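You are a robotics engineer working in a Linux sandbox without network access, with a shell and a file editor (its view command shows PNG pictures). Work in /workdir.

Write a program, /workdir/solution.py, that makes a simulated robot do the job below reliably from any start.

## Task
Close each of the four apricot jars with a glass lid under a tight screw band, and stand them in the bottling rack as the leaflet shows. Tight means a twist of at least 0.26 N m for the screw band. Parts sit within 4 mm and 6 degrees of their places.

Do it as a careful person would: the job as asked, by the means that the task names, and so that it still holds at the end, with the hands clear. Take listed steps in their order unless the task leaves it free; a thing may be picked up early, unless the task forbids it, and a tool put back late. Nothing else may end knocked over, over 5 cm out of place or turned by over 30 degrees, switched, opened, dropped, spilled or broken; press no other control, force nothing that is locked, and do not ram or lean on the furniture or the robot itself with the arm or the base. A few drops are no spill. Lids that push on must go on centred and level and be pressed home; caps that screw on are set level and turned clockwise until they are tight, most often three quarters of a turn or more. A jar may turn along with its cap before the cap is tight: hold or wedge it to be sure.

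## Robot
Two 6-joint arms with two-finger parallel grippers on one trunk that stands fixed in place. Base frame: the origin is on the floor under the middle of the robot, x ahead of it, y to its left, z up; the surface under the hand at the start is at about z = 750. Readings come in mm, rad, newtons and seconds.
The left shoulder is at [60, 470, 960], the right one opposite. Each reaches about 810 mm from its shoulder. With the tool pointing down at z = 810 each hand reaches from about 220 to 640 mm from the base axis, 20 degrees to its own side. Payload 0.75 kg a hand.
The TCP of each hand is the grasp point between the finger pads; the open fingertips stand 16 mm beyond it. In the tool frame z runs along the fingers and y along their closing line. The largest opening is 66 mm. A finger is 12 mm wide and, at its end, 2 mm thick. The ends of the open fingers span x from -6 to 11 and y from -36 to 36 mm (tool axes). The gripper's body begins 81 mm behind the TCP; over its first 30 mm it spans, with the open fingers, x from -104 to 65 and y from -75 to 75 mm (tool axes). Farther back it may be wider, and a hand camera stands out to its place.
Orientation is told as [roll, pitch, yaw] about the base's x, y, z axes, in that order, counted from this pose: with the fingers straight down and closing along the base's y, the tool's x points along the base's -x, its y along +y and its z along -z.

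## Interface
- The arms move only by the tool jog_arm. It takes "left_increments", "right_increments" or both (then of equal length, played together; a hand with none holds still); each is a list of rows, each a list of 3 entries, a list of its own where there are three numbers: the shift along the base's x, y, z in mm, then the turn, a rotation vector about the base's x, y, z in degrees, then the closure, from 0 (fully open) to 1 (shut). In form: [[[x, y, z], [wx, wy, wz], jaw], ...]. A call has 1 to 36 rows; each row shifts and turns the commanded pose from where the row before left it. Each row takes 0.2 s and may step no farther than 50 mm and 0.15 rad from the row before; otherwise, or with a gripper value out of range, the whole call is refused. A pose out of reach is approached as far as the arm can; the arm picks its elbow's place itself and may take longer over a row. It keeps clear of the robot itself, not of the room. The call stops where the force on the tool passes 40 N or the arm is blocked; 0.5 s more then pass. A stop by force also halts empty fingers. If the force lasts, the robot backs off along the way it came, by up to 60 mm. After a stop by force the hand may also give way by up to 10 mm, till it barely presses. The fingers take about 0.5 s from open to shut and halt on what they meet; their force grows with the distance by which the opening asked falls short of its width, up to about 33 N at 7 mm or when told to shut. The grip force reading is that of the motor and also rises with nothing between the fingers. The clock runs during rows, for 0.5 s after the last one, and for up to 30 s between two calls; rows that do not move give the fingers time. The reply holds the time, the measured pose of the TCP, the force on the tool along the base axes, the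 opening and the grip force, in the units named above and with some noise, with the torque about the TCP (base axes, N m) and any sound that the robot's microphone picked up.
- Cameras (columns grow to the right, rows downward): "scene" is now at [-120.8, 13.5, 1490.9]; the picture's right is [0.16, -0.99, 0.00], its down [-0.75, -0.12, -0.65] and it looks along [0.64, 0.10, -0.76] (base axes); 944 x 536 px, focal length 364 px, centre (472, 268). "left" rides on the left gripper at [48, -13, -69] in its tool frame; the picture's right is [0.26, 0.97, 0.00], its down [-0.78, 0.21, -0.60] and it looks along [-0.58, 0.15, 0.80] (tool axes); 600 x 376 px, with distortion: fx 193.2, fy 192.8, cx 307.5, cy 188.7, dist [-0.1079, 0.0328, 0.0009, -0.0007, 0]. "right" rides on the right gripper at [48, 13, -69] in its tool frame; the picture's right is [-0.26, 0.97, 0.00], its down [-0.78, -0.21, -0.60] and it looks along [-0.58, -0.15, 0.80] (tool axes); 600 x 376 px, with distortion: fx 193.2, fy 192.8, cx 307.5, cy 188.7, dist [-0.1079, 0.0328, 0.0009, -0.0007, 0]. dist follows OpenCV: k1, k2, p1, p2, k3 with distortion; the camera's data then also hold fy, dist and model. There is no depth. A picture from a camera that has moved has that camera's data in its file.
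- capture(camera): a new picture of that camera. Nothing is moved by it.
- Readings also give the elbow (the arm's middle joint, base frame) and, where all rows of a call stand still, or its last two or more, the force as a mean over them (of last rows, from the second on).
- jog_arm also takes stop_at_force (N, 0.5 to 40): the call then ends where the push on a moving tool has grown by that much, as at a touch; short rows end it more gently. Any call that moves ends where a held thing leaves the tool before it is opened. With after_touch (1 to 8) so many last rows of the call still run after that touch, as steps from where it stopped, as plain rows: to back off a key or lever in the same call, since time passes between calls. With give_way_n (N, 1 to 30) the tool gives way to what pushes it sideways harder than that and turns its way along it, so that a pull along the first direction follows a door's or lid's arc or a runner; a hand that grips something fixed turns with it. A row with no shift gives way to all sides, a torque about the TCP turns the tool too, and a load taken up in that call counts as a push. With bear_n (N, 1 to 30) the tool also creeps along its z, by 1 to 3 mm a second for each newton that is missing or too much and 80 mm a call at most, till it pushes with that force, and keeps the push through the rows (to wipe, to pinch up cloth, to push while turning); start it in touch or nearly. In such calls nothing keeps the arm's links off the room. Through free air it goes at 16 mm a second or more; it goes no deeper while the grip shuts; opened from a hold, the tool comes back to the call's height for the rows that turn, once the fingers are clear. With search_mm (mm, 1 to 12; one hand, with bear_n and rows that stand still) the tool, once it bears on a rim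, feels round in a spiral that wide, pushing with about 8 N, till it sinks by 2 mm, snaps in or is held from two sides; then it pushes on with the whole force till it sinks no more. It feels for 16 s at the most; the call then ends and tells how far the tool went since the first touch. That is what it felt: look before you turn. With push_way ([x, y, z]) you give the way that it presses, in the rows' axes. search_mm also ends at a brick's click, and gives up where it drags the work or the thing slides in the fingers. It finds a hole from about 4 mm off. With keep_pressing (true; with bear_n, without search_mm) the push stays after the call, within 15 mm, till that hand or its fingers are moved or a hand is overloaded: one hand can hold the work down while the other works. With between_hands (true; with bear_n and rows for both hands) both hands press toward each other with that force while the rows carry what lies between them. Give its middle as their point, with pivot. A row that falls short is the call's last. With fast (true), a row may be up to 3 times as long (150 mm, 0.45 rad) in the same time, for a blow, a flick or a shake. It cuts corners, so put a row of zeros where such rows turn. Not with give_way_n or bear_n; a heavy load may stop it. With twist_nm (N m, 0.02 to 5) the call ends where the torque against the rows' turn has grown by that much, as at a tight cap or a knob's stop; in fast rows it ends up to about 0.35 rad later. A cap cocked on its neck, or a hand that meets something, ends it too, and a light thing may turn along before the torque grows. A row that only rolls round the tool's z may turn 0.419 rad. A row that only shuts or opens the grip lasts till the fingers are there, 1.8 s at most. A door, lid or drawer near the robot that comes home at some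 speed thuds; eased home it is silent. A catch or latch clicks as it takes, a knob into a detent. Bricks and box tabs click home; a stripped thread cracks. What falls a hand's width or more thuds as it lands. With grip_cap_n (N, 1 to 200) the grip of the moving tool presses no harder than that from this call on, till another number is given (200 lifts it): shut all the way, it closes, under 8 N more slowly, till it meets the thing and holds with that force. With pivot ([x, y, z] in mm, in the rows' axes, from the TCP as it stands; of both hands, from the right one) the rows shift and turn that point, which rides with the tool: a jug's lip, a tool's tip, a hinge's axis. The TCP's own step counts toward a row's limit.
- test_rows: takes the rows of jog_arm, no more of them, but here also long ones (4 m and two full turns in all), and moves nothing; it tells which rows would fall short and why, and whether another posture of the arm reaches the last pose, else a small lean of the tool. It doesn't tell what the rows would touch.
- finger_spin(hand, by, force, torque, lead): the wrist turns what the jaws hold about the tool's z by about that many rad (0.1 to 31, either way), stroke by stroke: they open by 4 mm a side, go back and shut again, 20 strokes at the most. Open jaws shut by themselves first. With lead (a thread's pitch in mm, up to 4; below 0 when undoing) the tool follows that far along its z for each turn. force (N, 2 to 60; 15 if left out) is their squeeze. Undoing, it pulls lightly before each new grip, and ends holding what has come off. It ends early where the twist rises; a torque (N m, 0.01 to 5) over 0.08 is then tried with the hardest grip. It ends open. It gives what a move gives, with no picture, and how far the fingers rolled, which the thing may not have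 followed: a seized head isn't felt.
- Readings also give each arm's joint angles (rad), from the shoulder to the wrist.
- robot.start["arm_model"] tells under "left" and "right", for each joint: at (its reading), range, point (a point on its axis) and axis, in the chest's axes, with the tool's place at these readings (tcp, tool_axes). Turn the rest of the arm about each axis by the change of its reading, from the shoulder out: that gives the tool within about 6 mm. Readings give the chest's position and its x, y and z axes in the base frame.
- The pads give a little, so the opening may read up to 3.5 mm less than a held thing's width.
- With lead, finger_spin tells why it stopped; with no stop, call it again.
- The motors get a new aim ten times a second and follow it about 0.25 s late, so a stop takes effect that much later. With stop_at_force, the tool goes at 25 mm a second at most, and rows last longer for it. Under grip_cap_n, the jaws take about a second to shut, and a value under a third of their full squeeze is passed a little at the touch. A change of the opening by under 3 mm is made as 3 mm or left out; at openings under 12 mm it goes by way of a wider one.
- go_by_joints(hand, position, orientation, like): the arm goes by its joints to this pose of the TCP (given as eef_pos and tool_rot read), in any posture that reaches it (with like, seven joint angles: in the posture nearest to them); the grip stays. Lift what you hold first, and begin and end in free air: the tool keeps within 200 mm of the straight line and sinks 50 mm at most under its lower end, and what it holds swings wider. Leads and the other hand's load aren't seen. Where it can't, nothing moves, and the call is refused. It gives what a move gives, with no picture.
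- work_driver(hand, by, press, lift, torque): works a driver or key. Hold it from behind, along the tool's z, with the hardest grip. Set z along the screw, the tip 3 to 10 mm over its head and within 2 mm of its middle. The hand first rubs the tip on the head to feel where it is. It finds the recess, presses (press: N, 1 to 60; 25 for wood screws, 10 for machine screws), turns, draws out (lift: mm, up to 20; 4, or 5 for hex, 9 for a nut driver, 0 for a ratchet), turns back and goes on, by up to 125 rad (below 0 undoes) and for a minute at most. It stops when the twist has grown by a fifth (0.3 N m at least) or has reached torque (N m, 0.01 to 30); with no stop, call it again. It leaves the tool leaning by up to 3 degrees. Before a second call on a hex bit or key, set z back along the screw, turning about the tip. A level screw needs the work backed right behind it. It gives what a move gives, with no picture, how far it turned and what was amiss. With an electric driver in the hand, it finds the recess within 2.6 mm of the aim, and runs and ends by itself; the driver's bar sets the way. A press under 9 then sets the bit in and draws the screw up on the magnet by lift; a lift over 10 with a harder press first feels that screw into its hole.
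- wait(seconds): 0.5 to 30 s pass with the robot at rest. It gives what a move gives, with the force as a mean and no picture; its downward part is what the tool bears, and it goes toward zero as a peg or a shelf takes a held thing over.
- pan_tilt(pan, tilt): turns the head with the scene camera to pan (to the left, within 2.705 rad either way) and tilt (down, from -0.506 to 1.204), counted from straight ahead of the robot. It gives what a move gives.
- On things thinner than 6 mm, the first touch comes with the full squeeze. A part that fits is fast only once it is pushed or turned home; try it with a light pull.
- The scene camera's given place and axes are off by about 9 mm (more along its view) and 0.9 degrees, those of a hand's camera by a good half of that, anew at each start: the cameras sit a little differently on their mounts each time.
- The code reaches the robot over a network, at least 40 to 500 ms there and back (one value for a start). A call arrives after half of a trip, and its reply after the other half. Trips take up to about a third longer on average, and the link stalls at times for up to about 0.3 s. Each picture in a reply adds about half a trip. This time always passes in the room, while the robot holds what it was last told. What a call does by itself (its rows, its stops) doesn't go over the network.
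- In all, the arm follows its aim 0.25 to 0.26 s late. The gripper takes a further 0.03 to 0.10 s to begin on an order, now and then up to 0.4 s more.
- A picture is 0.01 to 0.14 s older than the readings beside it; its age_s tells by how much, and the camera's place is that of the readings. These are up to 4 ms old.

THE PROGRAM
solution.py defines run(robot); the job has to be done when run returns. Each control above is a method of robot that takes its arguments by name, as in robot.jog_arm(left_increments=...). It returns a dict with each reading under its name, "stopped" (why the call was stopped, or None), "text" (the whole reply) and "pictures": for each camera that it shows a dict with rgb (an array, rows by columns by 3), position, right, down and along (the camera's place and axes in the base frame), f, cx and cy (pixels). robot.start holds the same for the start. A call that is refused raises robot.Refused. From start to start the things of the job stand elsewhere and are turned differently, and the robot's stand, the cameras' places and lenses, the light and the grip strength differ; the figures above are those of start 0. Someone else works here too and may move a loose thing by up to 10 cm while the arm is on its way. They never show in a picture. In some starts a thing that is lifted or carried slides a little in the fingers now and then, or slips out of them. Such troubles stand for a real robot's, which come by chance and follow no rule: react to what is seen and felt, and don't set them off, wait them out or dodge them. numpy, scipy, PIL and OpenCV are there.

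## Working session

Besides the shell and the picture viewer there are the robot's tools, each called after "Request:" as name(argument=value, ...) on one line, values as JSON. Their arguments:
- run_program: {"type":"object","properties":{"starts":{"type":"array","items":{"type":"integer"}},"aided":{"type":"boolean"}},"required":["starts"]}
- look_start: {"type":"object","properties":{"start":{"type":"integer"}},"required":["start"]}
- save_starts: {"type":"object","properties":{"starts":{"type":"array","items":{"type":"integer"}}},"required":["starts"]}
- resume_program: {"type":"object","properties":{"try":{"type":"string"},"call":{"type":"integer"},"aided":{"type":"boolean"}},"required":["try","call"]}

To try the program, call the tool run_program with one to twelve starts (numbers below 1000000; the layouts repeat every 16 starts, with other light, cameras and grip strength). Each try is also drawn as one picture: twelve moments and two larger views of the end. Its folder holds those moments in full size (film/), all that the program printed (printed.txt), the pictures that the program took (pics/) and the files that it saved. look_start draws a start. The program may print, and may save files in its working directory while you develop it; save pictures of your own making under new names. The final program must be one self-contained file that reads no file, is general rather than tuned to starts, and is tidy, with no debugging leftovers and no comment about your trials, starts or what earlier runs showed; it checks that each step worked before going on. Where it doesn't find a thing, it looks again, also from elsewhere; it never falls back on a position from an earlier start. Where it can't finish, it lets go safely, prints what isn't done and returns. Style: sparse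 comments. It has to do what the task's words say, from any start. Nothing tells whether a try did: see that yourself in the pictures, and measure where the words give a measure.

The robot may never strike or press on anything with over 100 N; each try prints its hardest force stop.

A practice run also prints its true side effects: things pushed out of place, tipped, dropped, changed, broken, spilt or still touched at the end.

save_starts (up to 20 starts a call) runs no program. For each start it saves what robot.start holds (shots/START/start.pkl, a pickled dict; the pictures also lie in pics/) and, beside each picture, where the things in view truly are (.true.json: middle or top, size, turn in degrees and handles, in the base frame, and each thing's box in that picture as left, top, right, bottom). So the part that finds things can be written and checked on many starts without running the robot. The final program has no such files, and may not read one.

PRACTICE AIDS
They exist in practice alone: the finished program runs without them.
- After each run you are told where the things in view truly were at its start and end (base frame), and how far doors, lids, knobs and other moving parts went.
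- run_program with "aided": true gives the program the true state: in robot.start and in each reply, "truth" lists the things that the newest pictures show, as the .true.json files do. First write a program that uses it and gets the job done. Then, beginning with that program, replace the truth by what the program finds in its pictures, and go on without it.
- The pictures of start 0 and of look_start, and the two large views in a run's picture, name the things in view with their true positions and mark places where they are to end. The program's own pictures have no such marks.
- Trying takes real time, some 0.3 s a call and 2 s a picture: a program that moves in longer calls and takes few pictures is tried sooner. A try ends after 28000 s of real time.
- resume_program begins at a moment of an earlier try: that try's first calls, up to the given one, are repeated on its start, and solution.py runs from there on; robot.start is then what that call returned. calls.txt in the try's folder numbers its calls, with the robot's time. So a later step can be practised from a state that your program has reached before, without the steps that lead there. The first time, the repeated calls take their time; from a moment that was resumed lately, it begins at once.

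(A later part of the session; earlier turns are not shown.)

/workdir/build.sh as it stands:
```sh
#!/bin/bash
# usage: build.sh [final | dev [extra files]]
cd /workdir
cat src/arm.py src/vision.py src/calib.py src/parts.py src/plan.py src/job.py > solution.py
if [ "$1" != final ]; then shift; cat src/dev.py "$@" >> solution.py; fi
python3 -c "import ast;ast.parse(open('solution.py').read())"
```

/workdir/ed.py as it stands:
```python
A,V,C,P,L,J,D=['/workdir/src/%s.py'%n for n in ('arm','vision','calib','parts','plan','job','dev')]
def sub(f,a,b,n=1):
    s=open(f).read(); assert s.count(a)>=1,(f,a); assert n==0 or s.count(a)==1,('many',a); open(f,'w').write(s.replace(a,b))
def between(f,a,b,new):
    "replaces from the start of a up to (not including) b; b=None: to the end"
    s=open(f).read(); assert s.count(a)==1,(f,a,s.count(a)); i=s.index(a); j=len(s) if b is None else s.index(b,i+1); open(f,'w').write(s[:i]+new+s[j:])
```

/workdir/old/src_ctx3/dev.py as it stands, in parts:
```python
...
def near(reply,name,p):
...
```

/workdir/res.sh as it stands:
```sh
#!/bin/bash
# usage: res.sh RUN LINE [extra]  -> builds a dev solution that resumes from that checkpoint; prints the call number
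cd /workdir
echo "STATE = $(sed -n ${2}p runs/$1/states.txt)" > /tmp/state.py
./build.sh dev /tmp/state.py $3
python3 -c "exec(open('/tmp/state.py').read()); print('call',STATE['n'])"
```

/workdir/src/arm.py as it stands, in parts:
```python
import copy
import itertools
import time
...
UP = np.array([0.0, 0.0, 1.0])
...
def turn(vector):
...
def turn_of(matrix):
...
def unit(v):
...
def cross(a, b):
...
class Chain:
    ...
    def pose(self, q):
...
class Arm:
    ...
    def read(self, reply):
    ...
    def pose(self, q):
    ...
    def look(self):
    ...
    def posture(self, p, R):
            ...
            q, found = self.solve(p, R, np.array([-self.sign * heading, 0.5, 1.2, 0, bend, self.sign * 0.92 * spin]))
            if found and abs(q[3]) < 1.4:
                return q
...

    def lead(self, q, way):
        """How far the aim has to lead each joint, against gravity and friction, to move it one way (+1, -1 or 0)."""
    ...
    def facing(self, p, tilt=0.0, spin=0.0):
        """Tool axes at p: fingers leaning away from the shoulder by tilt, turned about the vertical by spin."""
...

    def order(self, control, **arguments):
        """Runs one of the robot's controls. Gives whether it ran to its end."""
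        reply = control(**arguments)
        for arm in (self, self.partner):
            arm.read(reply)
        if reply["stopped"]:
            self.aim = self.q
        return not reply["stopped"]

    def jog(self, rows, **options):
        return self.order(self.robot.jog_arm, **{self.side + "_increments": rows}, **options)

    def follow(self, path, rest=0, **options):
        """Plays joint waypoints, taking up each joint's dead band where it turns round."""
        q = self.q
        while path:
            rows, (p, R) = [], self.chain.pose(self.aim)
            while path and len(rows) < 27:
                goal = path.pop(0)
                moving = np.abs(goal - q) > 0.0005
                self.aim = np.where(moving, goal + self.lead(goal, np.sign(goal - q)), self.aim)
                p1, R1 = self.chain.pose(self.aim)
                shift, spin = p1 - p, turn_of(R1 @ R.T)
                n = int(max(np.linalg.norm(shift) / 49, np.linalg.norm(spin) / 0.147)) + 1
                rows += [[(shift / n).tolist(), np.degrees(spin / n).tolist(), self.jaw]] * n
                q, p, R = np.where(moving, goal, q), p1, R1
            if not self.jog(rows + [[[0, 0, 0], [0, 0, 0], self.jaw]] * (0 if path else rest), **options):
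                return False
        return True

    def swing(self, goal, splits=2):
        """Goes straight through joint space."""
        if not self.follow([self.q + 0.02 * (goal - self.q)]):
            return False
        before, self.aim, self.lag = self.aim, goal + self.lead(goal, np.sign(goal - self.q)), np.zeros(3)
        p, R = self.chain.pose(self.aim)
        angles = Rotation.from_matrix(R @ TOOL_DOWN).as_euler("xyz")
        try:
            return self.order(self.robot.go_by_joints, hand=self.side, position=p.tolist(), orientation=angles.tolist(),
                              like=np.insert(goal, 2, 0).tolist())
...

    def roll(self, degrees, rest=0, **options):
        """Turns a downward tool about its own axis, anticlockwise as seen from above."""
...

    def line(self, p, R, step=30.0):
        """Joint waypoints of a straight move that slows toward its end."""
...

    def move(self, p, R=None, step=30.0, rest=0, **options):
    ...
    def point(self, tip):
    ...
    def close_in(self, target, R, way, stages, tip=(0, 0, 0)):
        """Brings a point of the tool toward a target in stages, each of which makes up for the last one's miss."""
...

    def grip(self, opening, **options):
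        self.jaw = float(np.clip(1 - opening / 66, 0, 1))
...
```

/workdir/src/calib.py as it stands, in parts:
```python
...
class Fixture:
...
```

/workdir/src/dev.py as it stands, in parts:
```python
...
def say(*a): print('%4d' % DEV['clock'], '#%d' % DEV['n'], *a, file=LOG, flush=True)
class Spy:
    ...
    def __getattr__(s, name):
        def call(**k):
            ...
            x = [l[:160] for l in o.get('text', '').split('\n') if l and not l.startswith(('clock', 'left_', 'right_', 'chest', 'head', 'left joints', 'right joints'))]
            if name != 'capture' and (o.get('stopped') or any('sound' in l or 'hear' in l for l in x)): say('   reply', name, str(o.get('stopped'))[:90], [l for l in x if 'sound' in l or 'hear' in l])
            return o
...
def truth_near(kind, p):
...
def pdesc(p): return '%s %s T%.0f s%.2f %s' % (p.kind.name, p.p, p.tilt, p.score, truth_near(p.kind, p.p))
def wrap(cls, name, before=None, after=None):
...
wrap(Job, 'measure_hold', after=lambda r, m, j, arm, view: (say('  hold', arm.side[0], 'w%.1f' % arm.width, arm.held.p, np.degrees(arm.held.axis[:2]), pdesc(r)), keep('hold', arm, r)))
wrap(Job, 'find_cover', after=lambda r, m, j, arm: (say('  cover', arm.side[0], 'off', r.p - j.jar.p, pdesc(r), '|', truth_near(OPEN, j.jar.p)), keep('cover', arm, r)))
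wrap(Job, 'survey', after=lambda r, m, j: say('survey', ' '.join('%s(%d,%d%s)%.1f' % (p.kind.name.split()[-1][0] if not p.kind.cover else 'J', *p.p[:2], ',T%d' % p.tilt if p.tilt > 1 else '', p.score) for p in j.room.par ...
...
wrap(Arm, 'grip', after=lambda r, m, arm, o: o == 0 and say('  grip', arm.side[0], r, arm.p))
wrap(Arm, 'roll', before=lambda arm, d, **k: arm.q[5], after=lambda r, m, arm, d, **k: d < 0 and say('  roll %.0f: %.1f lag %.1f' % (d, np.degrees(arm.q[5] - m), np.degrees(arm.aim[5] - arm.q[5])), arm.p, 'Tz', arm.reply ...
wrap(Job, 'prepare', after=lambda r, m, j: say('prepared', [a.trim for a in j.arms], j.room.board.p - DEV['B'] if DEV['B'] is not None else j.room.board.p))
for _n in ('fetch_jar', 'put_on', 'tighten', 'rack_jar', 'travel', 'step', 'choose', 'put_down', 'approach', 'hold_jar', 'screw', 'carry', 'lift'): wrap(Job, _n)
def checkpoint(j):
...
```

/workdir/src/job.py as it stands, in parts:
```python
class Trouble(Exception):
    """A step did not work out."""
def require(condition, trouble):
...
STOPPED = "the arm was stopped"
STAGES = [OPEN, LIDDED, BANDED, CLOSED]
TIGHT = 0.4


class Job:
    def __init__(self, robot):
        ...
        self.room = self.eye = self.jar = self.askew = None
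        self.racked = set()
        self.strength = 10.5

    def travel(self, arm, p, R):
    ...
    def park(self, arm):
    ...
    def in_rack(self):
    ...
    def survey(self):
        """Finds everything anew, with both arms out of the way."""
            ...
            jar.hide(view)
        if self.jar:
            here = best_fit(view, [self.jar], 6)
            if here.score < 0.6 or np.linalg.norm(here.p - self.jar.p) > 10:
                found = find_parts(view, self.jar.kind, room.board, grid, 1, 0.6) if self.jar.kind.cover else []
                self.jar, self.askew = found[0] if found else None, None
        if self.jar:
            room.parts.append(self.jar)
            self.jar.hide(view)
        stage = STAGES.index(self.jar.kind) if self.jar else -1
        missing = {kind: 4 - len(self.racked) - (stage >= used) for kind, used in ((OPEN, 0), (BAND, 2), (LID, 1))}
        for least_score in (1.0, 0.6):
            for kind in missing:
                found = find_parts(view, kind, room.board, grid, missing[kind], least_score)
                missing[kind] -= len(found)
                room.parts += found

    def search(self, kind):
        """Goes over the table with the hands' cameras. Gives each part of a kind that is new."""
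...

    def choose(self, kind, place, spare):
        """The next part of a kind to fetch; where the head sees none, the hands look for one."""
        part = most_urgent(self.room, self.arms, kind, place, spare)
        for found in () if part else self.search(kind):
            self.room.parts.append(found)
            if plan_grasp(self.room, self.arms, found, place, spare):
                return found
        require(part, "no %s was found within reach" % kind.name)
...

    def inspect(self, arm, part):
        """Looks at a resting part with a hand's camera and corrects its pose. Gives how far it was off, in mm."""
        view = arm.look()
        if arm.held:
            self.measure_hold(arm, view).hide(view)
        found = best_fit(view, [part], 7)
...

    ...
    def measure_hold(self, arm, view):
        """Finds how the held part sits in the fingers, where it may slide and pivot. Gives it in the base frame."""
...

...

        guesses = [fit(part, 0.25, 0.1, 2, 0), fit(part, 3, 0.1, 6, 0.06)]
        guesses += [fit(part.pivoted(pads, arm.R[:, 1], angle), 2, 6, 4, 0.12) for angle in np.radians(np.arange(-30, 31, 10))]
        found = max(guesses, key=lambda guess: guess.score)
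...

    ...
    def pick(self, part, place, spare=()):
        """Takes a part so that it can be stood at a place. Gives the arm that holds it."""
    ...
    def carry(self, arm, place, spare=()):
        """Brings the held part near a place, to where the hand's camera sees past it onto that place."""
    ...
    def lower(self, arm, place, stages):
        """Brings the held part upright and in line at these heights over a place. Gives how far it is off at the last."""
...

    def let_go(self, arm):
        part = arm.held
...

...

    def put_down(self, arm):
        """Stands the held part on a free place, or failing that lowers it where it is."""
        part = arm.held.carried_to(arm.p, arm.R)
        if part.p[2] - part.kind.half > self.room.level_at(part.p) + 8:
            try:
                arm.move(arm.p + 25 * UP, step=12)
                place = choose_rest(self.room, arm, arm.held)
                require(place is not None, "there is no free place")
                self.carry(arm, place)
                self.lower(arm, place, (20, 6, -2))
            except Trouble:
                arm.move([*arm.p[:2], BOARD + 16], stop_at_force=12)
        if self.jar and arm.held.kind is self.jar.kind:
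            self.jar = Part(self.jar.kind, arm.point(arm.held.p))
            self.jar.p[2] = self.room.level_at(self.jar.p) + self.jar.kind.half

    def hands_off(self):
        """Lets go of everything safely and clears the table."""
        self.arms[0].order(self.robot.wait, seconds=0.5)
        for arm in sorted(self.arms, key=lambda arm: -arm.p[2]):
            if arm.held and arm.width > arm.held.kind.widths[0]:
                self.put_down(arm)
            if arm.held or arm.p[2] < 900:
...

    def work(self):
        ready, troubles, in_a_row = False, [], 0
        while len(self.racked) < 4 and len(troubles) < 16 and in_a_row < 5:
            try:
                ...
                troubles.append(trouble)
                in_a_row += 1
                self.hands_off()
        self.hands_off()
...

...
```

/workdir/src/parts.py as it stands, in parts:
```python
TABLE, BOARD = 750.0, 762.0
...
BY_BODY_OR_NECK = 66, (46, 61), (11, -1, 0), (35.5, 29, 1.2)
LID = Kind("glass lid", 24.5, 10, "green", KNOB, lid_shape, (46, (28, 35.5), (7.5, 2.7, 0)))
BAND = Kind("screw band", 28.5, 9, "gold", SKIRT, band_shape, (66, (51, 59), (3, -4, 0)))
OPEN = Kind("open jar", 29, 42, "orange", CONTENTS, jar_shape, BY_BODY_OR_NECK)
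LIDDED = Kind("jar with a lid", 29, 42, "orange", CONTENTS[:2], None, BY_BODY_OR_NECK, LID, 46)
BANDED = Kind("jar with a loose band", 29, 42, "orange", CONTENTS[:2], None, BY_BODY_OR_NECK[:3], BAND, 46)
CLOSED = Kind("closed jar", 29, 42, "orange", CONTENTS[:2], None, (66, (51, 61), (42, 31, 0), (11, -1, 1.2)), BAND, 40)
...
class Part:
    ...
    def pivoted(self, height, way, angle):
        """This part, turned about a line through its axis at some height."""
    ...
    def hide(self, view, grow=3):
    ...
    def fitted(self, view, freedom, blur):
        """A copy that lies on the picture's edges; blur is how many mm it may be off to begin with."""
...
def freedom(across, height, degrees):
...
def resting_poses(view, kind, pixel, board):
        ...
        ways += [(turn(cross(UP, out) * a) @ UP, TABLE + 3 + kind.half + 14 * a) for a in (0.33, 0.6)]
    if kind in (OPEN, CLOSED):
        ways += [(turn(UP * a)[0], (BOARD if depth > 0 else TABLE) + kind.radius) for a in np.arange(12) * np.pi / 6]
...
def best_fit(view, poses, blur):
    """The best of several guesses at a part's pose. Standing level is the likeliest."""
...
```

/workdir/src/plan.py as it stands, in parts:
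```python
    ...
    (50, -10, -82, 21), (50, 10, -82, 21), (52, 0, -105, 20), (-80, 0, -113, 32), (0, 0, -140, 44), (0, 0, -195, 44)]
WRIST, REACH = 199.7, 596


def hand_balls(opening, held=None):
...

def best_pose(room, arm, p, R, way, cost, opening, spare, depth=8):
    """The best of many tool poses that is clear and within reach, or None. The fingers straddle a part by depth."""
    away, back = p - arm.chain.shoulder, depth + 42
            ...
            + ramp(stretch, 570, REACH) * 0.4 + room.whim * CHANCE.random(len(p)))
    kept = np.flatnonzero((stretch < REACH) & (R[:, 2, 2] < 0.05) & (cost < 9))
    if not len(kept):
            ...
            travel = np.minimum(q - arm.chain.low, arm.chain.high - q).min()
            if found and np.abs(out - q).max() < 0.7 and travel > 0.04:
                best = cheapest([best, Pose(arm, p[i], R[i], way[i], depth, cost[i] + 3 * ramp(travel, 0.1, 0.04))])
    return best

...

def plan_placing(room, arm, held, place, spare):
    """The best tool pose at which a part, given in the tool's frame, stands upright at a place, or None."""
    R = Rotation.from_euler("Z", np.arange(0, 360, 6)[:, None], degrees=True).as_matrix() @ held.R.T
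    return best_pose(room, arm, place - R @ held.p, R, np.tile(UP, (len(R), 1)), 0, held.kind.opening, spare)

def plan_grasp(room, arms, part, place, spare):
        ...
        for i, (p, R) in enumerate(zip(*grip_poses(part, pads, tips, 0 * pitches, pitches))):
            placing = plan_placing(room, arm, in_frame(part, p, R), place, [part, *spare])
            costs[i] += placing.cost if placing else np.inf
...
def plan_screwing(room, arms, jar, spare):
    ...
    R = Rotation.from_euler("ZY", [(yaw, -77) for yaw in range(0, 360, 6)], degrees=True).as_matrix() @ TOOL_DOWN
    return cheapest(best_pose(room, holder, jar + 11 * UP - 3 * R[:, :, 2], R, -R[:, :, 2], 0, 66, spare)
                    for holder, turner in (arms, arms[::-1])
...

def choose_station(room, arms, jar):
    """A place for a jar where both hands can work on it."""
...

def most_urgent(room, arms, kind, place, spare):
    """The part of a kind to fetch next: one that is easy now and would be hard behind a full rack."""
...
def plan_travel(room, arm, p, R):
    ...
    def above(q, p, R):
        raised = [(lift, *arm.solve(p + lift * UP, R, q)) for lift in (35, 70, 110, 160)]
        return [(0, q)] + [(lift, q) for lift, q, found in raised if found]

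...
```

```bash
cd /workdir; python3 - <<'EOF'
from ed import *
# ---------------- arm
sub(A,"if found and abs(q[3]) < 1.4:","if found and abs(q[3]) < 1.75:")
between(A,"    def order(self","    def swing(self",'''    def order(self, control, **arguments):
        """Runs one of the robot's controls. Gives whether it ran to its end."""
        reply = control(**arguments)
        for arm in (self, self.partner):
            arm.read(reply)
        if reply["stopped"]:
            self.aim = self.q
        elif "out of reach" in reply["text"]:
            self.aim = self.q + self.lead(self.q, 0)
        else:
            return True
        return False

    def jog(self, rows, rest=0, **options):
        rows = rows + [[[0, 0, 0], [0, 0, 0], self.jaw]] * rest
        return self.order(self.robot.jog_arm, **{self.side + "_increments": rows}, **options)

    def steer(self, aim):
        """Takes a new aim for the joints. Gives the rows that lead there."""
        (p0, R0), (p1, R1), self.aim = self.chain.pose(self.aim), self.chain.pose(aim), aim
        shift, spin = p1 - p0, turn_of(R1 @ R0.T)
        n = int(max(np.linalg.norm(shift) / 49, np.linalg.norm(spin) / 0.147)) + 1
        return [[(shift / n).tolist(), np.degrees(spin / n).tolist(), self.jaw]] * n

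    def follow(self, path, rest=0, **options):
        """Plays joint waypoints, taking up each joint's dead band where it turns round."""
        q = self.q
        while path:
            rows = []
            while path and len(rows) < 27:
                goal = path.pop(0)
                moving = np.abs(goal - q) > 0.0005
                rows += self.steer(np.where(moving, goal + self.lead(goal, np.sign(goal - q)), self.aim))
                q = np.where(moving, goal, q)
            if not self.jog(rows, 0 if path else rest, **options):
                return False
        return True

''')
between(A,"    def roll(self","    def line(self",'''    def roll(self, angle, rest=0, **options):
        """Turns the last joint alone, as near to an angle as its range allows."""
        others = self.aim[:5]
        goal = np.r_[self.q[:5], np.clip(angle, self.chain.low[5] + 0.06, self.chain.high[5] - 0.06)]
        count = int(abs(goal[5] - self.q[5]) / 0.14) + 1
        free = self.follow(list(np.linspace(self.q, goal, count + 1)[1:]), rest, **options)
        if "torque" in (self.reply["stopped"] or ""):
            self.aim = np.r_[others, self.q[5]]
        return free

''')
between(A,"    def grip(self",None,'''    def grip(self, opening):
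        """Works the fingers, with each joint aimed at the middle of its dead band so that it doesn't creep."""
        rows = self.steer(self.q + self.lead(self.q, 0))
        self.jaw = float(np.clip(1 - opening / 66, 0, 1))
        self.jog(rows, rest=2)
        return self.width
''')
# ---------------- parts
sub(P,"(7.5, 2.7, 0)","(7.5, 3.2, 0)")
sub(P,"if kind in (OPEN, CLOSED):","if kind in (OPEN, BANDED, CLOSED):")
# ---------------- plan
sub(L,'''def best_pose(room, arm, p, R, way, cost, opening, spare, depth=8):
''','''def wrist_bend(*postures):
    """How far the wrist stays from straight, where the arm can't follow a line."""
    bends = np.array(postures)[:, 4]
    return max(bends.min(), -bends.max())


def best_pose(room, arm, p, R, way, cost, opening, spare, depth=8, reach=REACH):
''')
sub(L,"(stretch < REACH)","(stretch < reach)")
sub(L,'''            if found and np.abs(out - q).max() < 0.7 and travel > 0.04:
                best = cheapest([best, Pose(arm, p[i], R[i], way[i], depth, cost[i] + 3 * ramp(travel, 0.1, 0.04))])
''','''            if found and np.abs(out - q).max() < 0.7 and travel > 0.04 and wrist_bend(q, out) > 0.17:
                awkward = 3 * ramp(travel, 0.1, 0.04) + ramp(wrist_bend(q, out), 0.35, 0.17)
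                best = cheapest([best, Pose(arm, p[i], R[i], way[i], depth, cost[i] + awkward)])
''')
sub(L,"def plan_placing(room, arm, held, place, spare):","def plan_placing(room, arm, held, place, spare, reach=REACH):")
sub(L,"0, held.kind.opening, spare)","0, held.kind.opening, spare, 8, reach)")
sub(L,"place, [part, *spare])","place, [part, *spare], REACH - 12)")
sub(L,"jar + 11 * UP - 3 * R[:, :, 2]","jar + 11 * UP - 5 * R[:, :, 2]")
sub(L,'''        return [(0, q)] + [(lift, q) for lift, q, found in raised if found]''','''        return [(0, q)] + [(lift, high) for lift, high, found in raised if found and wrist_bend(q, high) > 0.1]''')
between(L,"def choose_station(","def most_urgent(",'''def choose_station(room, arms, spare):
    """A place for a jar where both hands can work on it, or None."""
    best = np.inf, None
    for cost, p in free_places(room, OPEN, STATION, spare):
        hold = plan_screwing(room, arms, p, spare) if cost < best[0] and abs(p[1]) < 130 else None
        if hold and cost + hold.cost < best[0]:
            best = cost + hold.cost, p
    return best[1]


def choose_rest(room, arm, held):
    """A place out of the way where a hand can set down what it holds."""
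    places = free_places(room, held.kind, [340, 200 * arm.sign], [])[:25]
    return next((p for _, p in places if plan_placing(room, arm, held, p, [])), None)


''')
sub(L,"WRIST, REACH = 199.7, 596\n","WRIST, REACH = 199.7, 596\nSTATION = np.array([320, 0, TABLE + 42])\n")
# ---------------- job
sub(J,'''TIGHT = 0.4
''','''TIGHT = 0.38
STROKE = np.radians(84)
''')
sub(J,"self.racked = set()\n","self.racked = set()\n        self.doubt = False\n")
between(J,"        if self.jar:\n            here =","    def search(",'''        if self.jar:
            here = best_fit(view, [self.jar], 6)
            if here.score < 0.6 or np.linalg.norm(here.p - self.jar.p) > 10:
                found = find_parts(view, self.jar.kind, room.board, grid, 1, 0.8) if self.jar.kind.cover else []
                self.jar, self.doubt = found[0] if found else self.jar, True
        for part in filter(None, (self.jar, self.askew)):
            room.parts.append(part)
            part.hide(view)
        stage = STAGES.index(self.jar.kind) if self.jar else -1
        missing = {kind: 4 - len(self.racked) - (stage >= used) for kind, used in ((OPEN, 0), (BAND, 2), (LID, 1))}
        for least_score in (1.0, 0.6):
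            for kind in missing:
                found = find_parts(view, kind, room.board, grid, missing[kind], least_score)
                missing[kind] -= len(found)
                room.parts += found

''')
between(J,"    def choose(self","    def inspect(",'''    def choose(self, kind, place, spare):
        """The next part of a kind to fetch, or None. Where the head sees none, the hands look for one."""
        if not any(part.kind is kind and part not in spare for part in self.room.parts):
            self.room.parts += itertools.islice(self.search(kind), 1)
        return most_urgent(self.room, self.arms, kind, place, spare)

''')
sub(J,'''        guesses += [fit(part.pivoted(''','''        guesses += [fit(Part(part.kind, part.p - slide * part.axis, part.axis), 4, 3, 6, 0.2) for slide in (12, 24) if part.kind in STAGES]
        guesses += [fit(part.pivoted(''')
between(J,"    def let_go(self","    def put_down(",'''    def seat(self, arm, place, stages, play, rim):
        """Lowers the held part into a seat; where it lands on the rim, tries round about. Gives whether it went in."""
        heights = []
        ring = [place] + [place + play * turn(UP * angle)[0] for angle in np.radians([0, 180, 60, 240, 120, 300])]
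        for spot in ring:
            heights.append(self.lower(arm, spot, stages[-2:] if heights else stages)[2])
            if heights[-1] < max(rim, heights[0] - 4):
                return True
            arm.lag[2] = 0
        return self.lower(arm, ring[np.argmin(heights)], stages[-2:])[2] < rim + 1.5

    def let_go(self, arm):
        part, arm.held = arm.held, None
        depth = part.kind.top + (part.p - [0, 0, 16]) @ part.axis if part else 40
        arm.grip(min(66, part.kind.opening + 6) if part else 66)
        way = ways_out(arm.R[None])[0]
        any(arm.move(arm.p + (depth + clear) * way, step=20) for clear in (32, 10))

    def stand(self, arm, place):
        """Stands the held part on a level place."""
        self.carry(arm, place)
        self.measure_hold(arm, arm.look())
        miss = self.lower(arm, place, (20, 6, -2))
        require(miss[2] < 12, "the %s did not come down" % arm.held.kind.name)

    def shift(self, parts, near):
        """Moves one of some parts to a free place near a point."""
        for part in parts:
            for _, place in free_places(self.room, part.kind, near(part), [])[:30:3]:
                if plan_grasp(self.room, self.arms, part, place, []):
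                    arm = self.pick(part, place)
                    self.stand(arm, place)
                    return self.let_go(arm)
        raise Trouble("a part is out of reach")

    def bring_nearer(self, kind):
        parts = [part for part in self.room.parts if part.kind is kind and part is not self.jar]
        require(parts, "no %s was found" % kind.name)
        self.shift(parts, lambda part: [340, 120 * np.sign(part.p[1])])

    def make_room(self):
        parts = [part for part in self.room.parts if part.kind is not CLOSED and np.linalg.norm(part.p - STATION) < 200]
        require(parts, "there is no free place to work")
        parts.sort(key=lambda part: np.linalg.norm(part.p - STATION))
        self.shift(parts, lambda part: [340, 320 * np.sign(part.p[1])])

    def fetch_jar(self):
        station = choose_station(self.room, self.arms, [self.jar])
        if station is None:
            return self.make_room()
        jar = self.jar or self.choose(OPEN, station, [])
        if not jar:
            return self.bring_nearer(OPEN)
        arm = self.pick(jar, station)
        self.jar = Part(jar.kind, station)
        self.stand(arm, station)
        self.let_go(arm)
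        self.room.parts.append(self.jar)
        self.inspect(arm, self.jar)

    def put_on(self, kind):
        """Sets a lid or a band on the jar, or sets it on anew if it lies askew."""
        jar = self.jar
        part = self.askew or self.choose(kind, jar.p + 46 * UP, [jar])
        if not part:
            return self.bring_nearer(kind)
        arm = self.pick(part, jar.p + 46 * UP, [jar])
        self.askew = None
        for _ in range(3):
            self.carry(arm, jar.p + 46 * UP, [jar])
            if self.inspect(arm, jar) < 15:
                break
        stages, rim = ((36, 20, 10, -1), 5.5) if kind is LID else ((38, 24, 15, -1), 7)
        require(self.seat(arm, jar.p + 46 * UP, stages, 2.2, rim), "the %s does not go on" % kind.name)
        self.let_go(arm)
        require(self.check_cover(arm, kind), "the %s did not stay on" % kind.name)

    def find_cover(self, arm, kind, height):
        view, cover = arm.look(), Part(kind, self.jar.p + height * UP)
        return max((cover.fitted(view, freedom(5, 3, 6), blur) for blur in (3, 8)), key=lambda guess: guess.score)

    def check_cover(self, arm, kind):
        """Gives whether a lid or a band is on the jar, and notes whether it sits right."""
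        cover = self.find_cover(arm, kind, 46)
        if cover.score < 0.8:
            return False
        offset = cover.p - self.jar.p
        seated = np.hypot(*offset[:2]) < 3.5 and offset[2] < 52 and cover.tilt < 8
        self.askew = None if seated else cover
        self.jar.kind = STAGES[(kind is BAND) + seated]
        return True

    def review(self):
        """Looks closely at the jar in work, to tell where it is and how far it has got."""
        jar, self.doubt, self.askew = self.jar, False, None
        views = [(arm, arm.facing(jar.p, tilt)) for tilt in (0, 20, 40, 60) for arm in self.arms]
        for arm, R in views:
            p = jar.p + 50 * UP - R @ [0, 0, 60]
            if plan_travel(self.room, arm, p, R):
                self.travel(arm, p, R)
                break
        else:
            return
        for jar.kind in (CLOSED if jar.kind is CLOSED else BANDED, LIDDED, OPEN):
            with contextlib.suppress(Trouble):
                self.inspect(arm, jar)
                if jar.kind in (OPEN, CLOSED) or jar.tilt > 5 or self.check_cover(arm, jar.kind.cover):
                    return
        self.jar = None

    def centre_on_band(self, arm):
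        band = self.find_cover(arm, BAND, 44)
        require(band.score > 0.45 and np.linalg.norm(band.p - self.jar.cover().p) < 15, "the jar is not where it was")
        self.jar.p = np.r_[band.p[:2], self.jar.p[2]]

    def hold_jar(self, hold):
        jar, holder, offset = self.jar, hold.arm, hold.p - self.jar.p
        holder.grip(66)
        self.travel(holder, hold.p + 60 * hold.way + 10 * UP, hold.R)
        self.centre_on_band(holder)
        require(holder.close_in(jar.p + offset, hold.R, hold.way, (44, 24, 8, 0)), STOPPED)
        require(holder.grip(0) > 52, "the fingers missed the jar")

    def is_tight(self, arm):
        """Tries the band with a steady twist, read both from the wrist's torque and from how far the wrist lags."""
        for degrees in (3, 4.5, 6):
            arm.roll(arm.q[5] - arm.sign * np.radians(degrees), rest=3)
            if min(arm.reply[arm.side + "_wrist_torque"][2], 9 * abs(arm.aim[5] - arm.q[5])) > TIGHT:
                return True
        return False

    def screw(self, arm, toward_holder):
        """Turns the band till it is tight, in strokes that keep the hand's wide sides away from the other hand."""
        R = np.array([toward_holder, cross(toward_holder, UP), -UP]).T
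        arm.grip(66)
        self.travel(arm, self.jar.p + 100 * UP, R)
        self.centre_on_band(arm)
        p = self.jar.p + 55 * UP
        require(arm.close_in(p, R, UP, (22, 10, 0)), STOPPED)
        middle = arm.q[5]
        for _ in range(12):
            require(arm.roll(middle + arm.sign * STROKE / 2), STOPPED)
            if np.linalg.norm(arm.p - p) > 2:
                require(arm.close_in(p, turn(cross(arm.R[:, 2], -UP)) @ arm.R, UP, [0]), STOPPED)
            require(52 < arm.grip(0) < 59, "the fingers missed the band")
            if not arm.roll(middle - arm.sign * STROKE / 2, twist_nm=0.4) and self.is_tight(arm):
                return
            arm.grip(66)
        raise Trouble("the band does not get tight")

    def tighten(self):
        jar = self.jar
        hold = plan_screwing(self.room, self.arms, jar.p, [jar])
        holder, turner = hold.arm, hold.arm.partner
        try:
            self.hold_jar(hold)
            self.screw(turner, unit(hold.way * [1, 1, 0]))
        finally:
            turner.grip(66)
            turner.move(turner.p + 48 * UP, step=20)
            holder.grip(66)
            holder.move(holder.p + 55 * hold.way, step=20)
        band = self.find_cover(turner, BAND, 40)
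        require(band.score > 0.8 and band.tilt < 8, "the band is not on straight")
        jar.kind, jar.p = CLOSED, np.r_[band.p[:2], jar.p[2]]
        self.park(turner)

    def rack_jar(self):
        room, jar = self.room, self.jar
        cup = min(set(range(4)) - self.racked)
        arm = self.pick(jar, room.cup(cup))
        self.carry(arm, room.cup(cup))
        view = arm.look()
        self.measure_hold(arm, view).hide(view)
        for other in self.in_rack():
            other.hide(view)
        rack = Fixture(rack_shape, room.rack.p, room.rack.R)
        require(settle(view, rack, 3, 1, (8, 6, 4, 3, 2.5)) > 0.2, "the rack is not where it was")
        room.rack = rack
        require(self.seat(arm, room.cup(cup), (48, 40, 34, 16), 3.5, 7), "the jar did not go into its cup")
        self.lower(arm, room.cup(cup), [-1])
        jar.p = room.cup(cup)
        self.let_go(arm)
        room.parts.append(jar)
        band = self.find_cover(arm, BAND, 40)
        require(band.score > 0.7 and np.linalg.norm(band.p - jar.cover().p) < 9, "the jar does not stand in its cup")
        self.racked.add(cup)
        self.jar = None

    def step(self):
        self.survey()
        if self.jar and self.doubt:
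            self.review()
            self.survey()
        jar, self.doubt = self.jar, False
        if self.askew:
            self.put_on(self.askew.kind)
        elif jar and jar.kind is CLOSED and jar.tilt < 5:
            self.rack_jar()
        elif not jar or jar.tilt > 5 or not plan_screwing(self.room, self.arms, jar.p, [jar]):
            self.fetch_jar()
        elif jar.kind is BANDED:
            self.tighten()
        else:
            self.put_on(LID if jar.kind is OPEN else BAND)

''')
between(J,"    def put_down(","    def hands_off(",'''    def put_down(self, arm):
        """Stands the held part on a free place, or failing that lowers it where it is."""
        kind = arm.held.kind
        try:
            part = self.measure_hold(arm, arm.look())
            if part.p[2] - kind.half > self.room.level_at(part.p) + 8:
                arm.move(arm.p + 25 * UP, step=12)
                place = choose_rest(self.room, arm, arm.held)
                require(place is not None, "there is no free place")
                self.stand(arm, place)
        except Trouble:
            if arm.width > kind.widths[0]:
                arm.move([*arm.p[:2], BOARD + 16], stop_at_force=12)
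        if self.jar and kind is self.jar.kind:
            self.jar = Part(kind, arm.point(arm.held.p))
            self.jar.p[2] = self.room.level_at(self.jar.p) + kind.half

''')
sub(J,"            if arm.held and arm.width > arm.held.kind.widths[0]:\n","            if arm.held:\n")
sub(J,"len(troubles) < 16 and in_a_row < 5","len(troubles) < 24 and in_a_row < 6")
sub(J,"                in_a_row += 1\n","                in_a_row, self.doubt = in_a_row + 1, True\n")
sub(A,"import copy\n","import contextlib\nimport copy\n")
# ---------------- dev
sub(D,"lambda r, m, j, arm: (say('  cover'","lambda r, m, j, arm, *a: (say('  cover'")
between(D,"wrap(Arm, 'roll'","wrap(Job, 'prepare'","""wrap(Arm, 'roll', before=lambda arm, d, **k: arm.q[5], after=lambda r, m, arm, d, **k: k and say('  roll %.1f to %.0f lag %.1f' % (np.degrees(arm.q[5] - m), np.degrees(arm.q[5]), np.degrees(arm.aim[5] - arm.q[5])), arm.p, 'Tz', arm.reply[arm.side + '_wrist_torque'][2], truth_near(BAND, DEV['job'].jar.p + 40 * UP), truth_near(OPEN, DEV['job'].jar.p)))
wrap(Job, 'check_cover', after=lambda r, m, j, *a: (not r or j.askew) and say('!! COVER', r, j.askew and 'askew'))
wrap(Job, 'review', before=lambda j: say('review'), after=lambda r, m, j: say('reviewed', j.jar and pdesc(j.jar)))
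wrap(Job, 'shift', before=lambda j, *a: say('!! shift'))
_settle = settle
def settle(view, *a):
    r = _settle(view, *a)
    if hasattr(view, 'arm'): say('  rack share %.2f' % r, a[0].p - DEV['job'].room.rack.p)
    return r
""")
sub(D,"'screw', 'carry', 'lift')","'screw', 'carry', 'lift', 'stand', 'bring_nearer', 'make_room')")
sub(D,"or any('sound' in l or 'hear' in l for l in x))","or any('sound' in l or 'hear' in l or 'out of reach' in l for l in x))")
sub(D,"[l for l in x if 'sound' in l or 'hear' in l]","[l for l in x if 'sound' in l or 'hear' in l or 'out of reach' in l]")
EOF
grep -n "choose_station\|plan_placing" tplan.py; sed -i 's/choose_station(\([a-z]*\), *arms, *\([^)]*)\))/choose_station(\1,arms,[])/' tplan.py; cat tplan.py; cat -n runs/042_start48/states.txt | cut -c1-20,900-1500 | head -0; python3 - <<'EOF'
for r in ('042_start48','042_start49','042_start51'):
    for i,l in enumerate(open(f'/workdir/runs/{r}/states.txt')):
        s=eval(l); print(r,i+1,s['n'],s['jar'] and s['jar'][0],s['racked'])
        if i>4: break
EOF
```

```text
24:        st=choose_station(room,arms,Part(OPEN,[0,0,0]))
from lib import *
from lay import things
D=pickle.load(open('runs/017_start37/cal.pkl','rb')); rb=Rb(dict(D['start'],pictures=D['first'])); arms=[Arm(rb,'left'),Arm(rb,'right')]
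def room_of(s):
    T=things(s); B=np.array(tr(T,'board')[0]['centre'])+[0,0,6.]
    room=Room(Fixture(board_shape,B,LEVEL),Fixture(rack_shape,B-[15,0,0],LEVEL))
    for n,k in (('jar',OPEN),('lid',LID),('band',BAND)):
        for t in tr(T,n):
            p=np.array(t['centre']); ax=UP
            if t['tilt']>2:
                out=over_board(room.board,p)[1]; ax=turn(cross(UP,out)*np.radians(t['tilt']))@UP
                if k is OPEN and s%16==13: ax=np.array([0.05,-1.,0])*(1 if s==13 else -1)
            room.parts.append(Part(k,p,unit(ax)))
    g=plan_grid(B+[21,-514,0],120,80,20,0).reshape(-1,3); d=np.minimum(130-abs(g[:,0]-B[0]-21),90-abs(g[:,1]-B[1]+514)); g[:,2]=TABLE+np.minimum(20+1.2*d,115); room.cloth=g
    return room
def desc(g,part):
    if not g: return 'NONE(%d,%d,T%d)'%(*part.p[:2],part.tilt)
    return '%s%.1f/p%d'%(g.arm.side[0],g.cost,np.degrees(np.arccos(np.clip(-g.R[:,2]@part.axis,-1,1))))+('T%d'%part.tilt if part.tilt>2 else '')
for s in map(int,sys.argv[1:]):
    room=room_of(s); out=''; t=time.time()
    for cup in CUPS:
        jars=[p for p in room.parts if p.kind is OPEN]
        if not jars: break
        st=choose_station(room,arms,[])
        if st is None: out+=' NO STATION'; break
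        h=plan_screwing(room,arms,st,[]); out+=' | (%d,%d %s%.1f)'%(*st[:2],h.arm.side[0],h.cost); jar=None
        for k,dz in ((OPEN,0),(LID,46),(BAND,46)):
            L=[p for p in room.parts if p.kind is k]
            if not L: continue
            p=most_urgent(room,arms,k,st+UP*dz,[jar]*(jar is not None)) or L[0]; g=plan_grasp(room,arms,p,st+UP*dz,[jar]*(jar is not None)); out+=' '+desc(g,p); room.parts.remove(p)
            if k is OPEN: jar=Part(CLOSED,st); room.parts.append(jar)
        c=room.rack.p+[*cup,46]; g=plan_grasp(room,arms,jar,c,[]); out+=' '+desc(g,jar); jar.p=c
    print(s,'t%.0f'%(time.time()-t),out)
042_start48 1 78 None []
042_start48 2 102 open jar []
042_start48 3 132 jar with a lid []
042_start48 4 157 jar with a loose band []
042_start48 5 204 jar with a loose band []
042_start48 6 252 jar with a loose band []
042_start49 1 78 None []
042_start49 2 109 None []
042_start49 3 131 open jar []
042_start49 4 159 jar with a lid []
042_start49 5 185 jar with a loose band []
042_start49 6 281 jar with a loose band []
042_start51 1 78 None []
042_start51 2 101 open jar []
042_start51 3 127 jar with a lid []
042_start51 4 152 jar with a loose band []
042_start51 5 236 jar with a loose band []
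042_start51 6 238 None []
```

```bash
cd /workdir; ./res.sh 042_start48 4; (python3 tplan.py $(seq 0 15) > /tmp/tplan.txt 2>&1 &)
```

```text
call 157
```

Request:
resume_program(try="042_start48", call=157, aided=true)

```text
start 48: the program ran to its end; ended at 427 s after 145 calls; force stops 0; side effects: none; picture: runs/047_start48/film.png
truly, at the start (base frame, mm): apricot preserve jar middle [492.0, 302.0, 804.0], turned -167.0 degrees; glass jar lid middle [521.0, 137.0, 772.0], turned 156.0 degrees; apricot preserve jar middle [652.0, -60.0, 804.0], turned 72.0 degrees; glass jar lid middle [398.0, -313.0, 772.0], turned -3.0 degrees; apricot preserve jar middle [420.0, 106.0, 804.0], turned -159.0 degrees; glass jar lid middle [441.0, 184.0, 772.0], turned -3.0 degrees; apricot preserve jar middle [434.0, -220.0, 804.0], turned 111.0 degrees; glass jar lid middle [501.0, -313.0, 772.0], turned 86.0 degrees; screw band middle [580.0, 270.0, 771.0], turned -90.0 degrees; screw band middle [682.0, -205.0, 768.0], turned 56.0 degrees; screw band middle [381.0, 272.0, 771.0], turned -125.0 degrees; screw band middle [664.0, -331.0, 771.0], turned -120.0 degrees; bottling rack middle [505.0, -60.0, 784.0], turned -90.0 degrees; bottling board middle [520.0, -60.0, 756.0], turned -90.0 degrees
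truly, at the end (base frame, mm): apricot preserve jar middle [319.0, -2.0, 792.0], turned 149.0 degrees; glass jar lid middle [319.0, -2.0, 838.0], turned 137.0 degrees; apricot preserve jar middle [550.0, -104.0, 808.0], turned 69.0 degrees; glass jar lid middle [550.0, -104.0, 854.0], turned 16.0 degrees; apricot preserve jar middle [420.0, 106.0, 804.0], turned -159.0 degrees; glass jar lid middle [441.0, 184.0, 772.0], turned -3.0 degrees; apricot preserve jar middle [434.0, -220.0, 804.0], turned 111.0 degrees; glass jar lid middle [501.0, -313.0, 772.0], turned 86.0 degrees; screw band middle [682.0, -205.0, 768.0], turned 56.0 degrees; screw band middle [550.0, -104.0, 848.0], turned -10.0 degrees; screw band middle [664.0, -331.0, 771.0], turned -120.0 degrees; bottling rack middle [505.0, -60.0, 784.0], turned -90.0 degrees; bottling board middle [520.0, -60.0, 756.0], turned -90.0 degrees; khaki shorts middle [541.0, -573.0, 783.0], its own corners (two of the hem, then the upper outer ends) [[551.0, -528.0, 751.0], [422.0, -537.0, 751.0], [423.0, -641.0, 756.0], [571.0, -667.0, 752.0]], the middle of its top edge [465.0, -594.0, 751.0], 18% lying open
FAILED TypeError('list indices must be integers or slices, not numpy.bool')
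```

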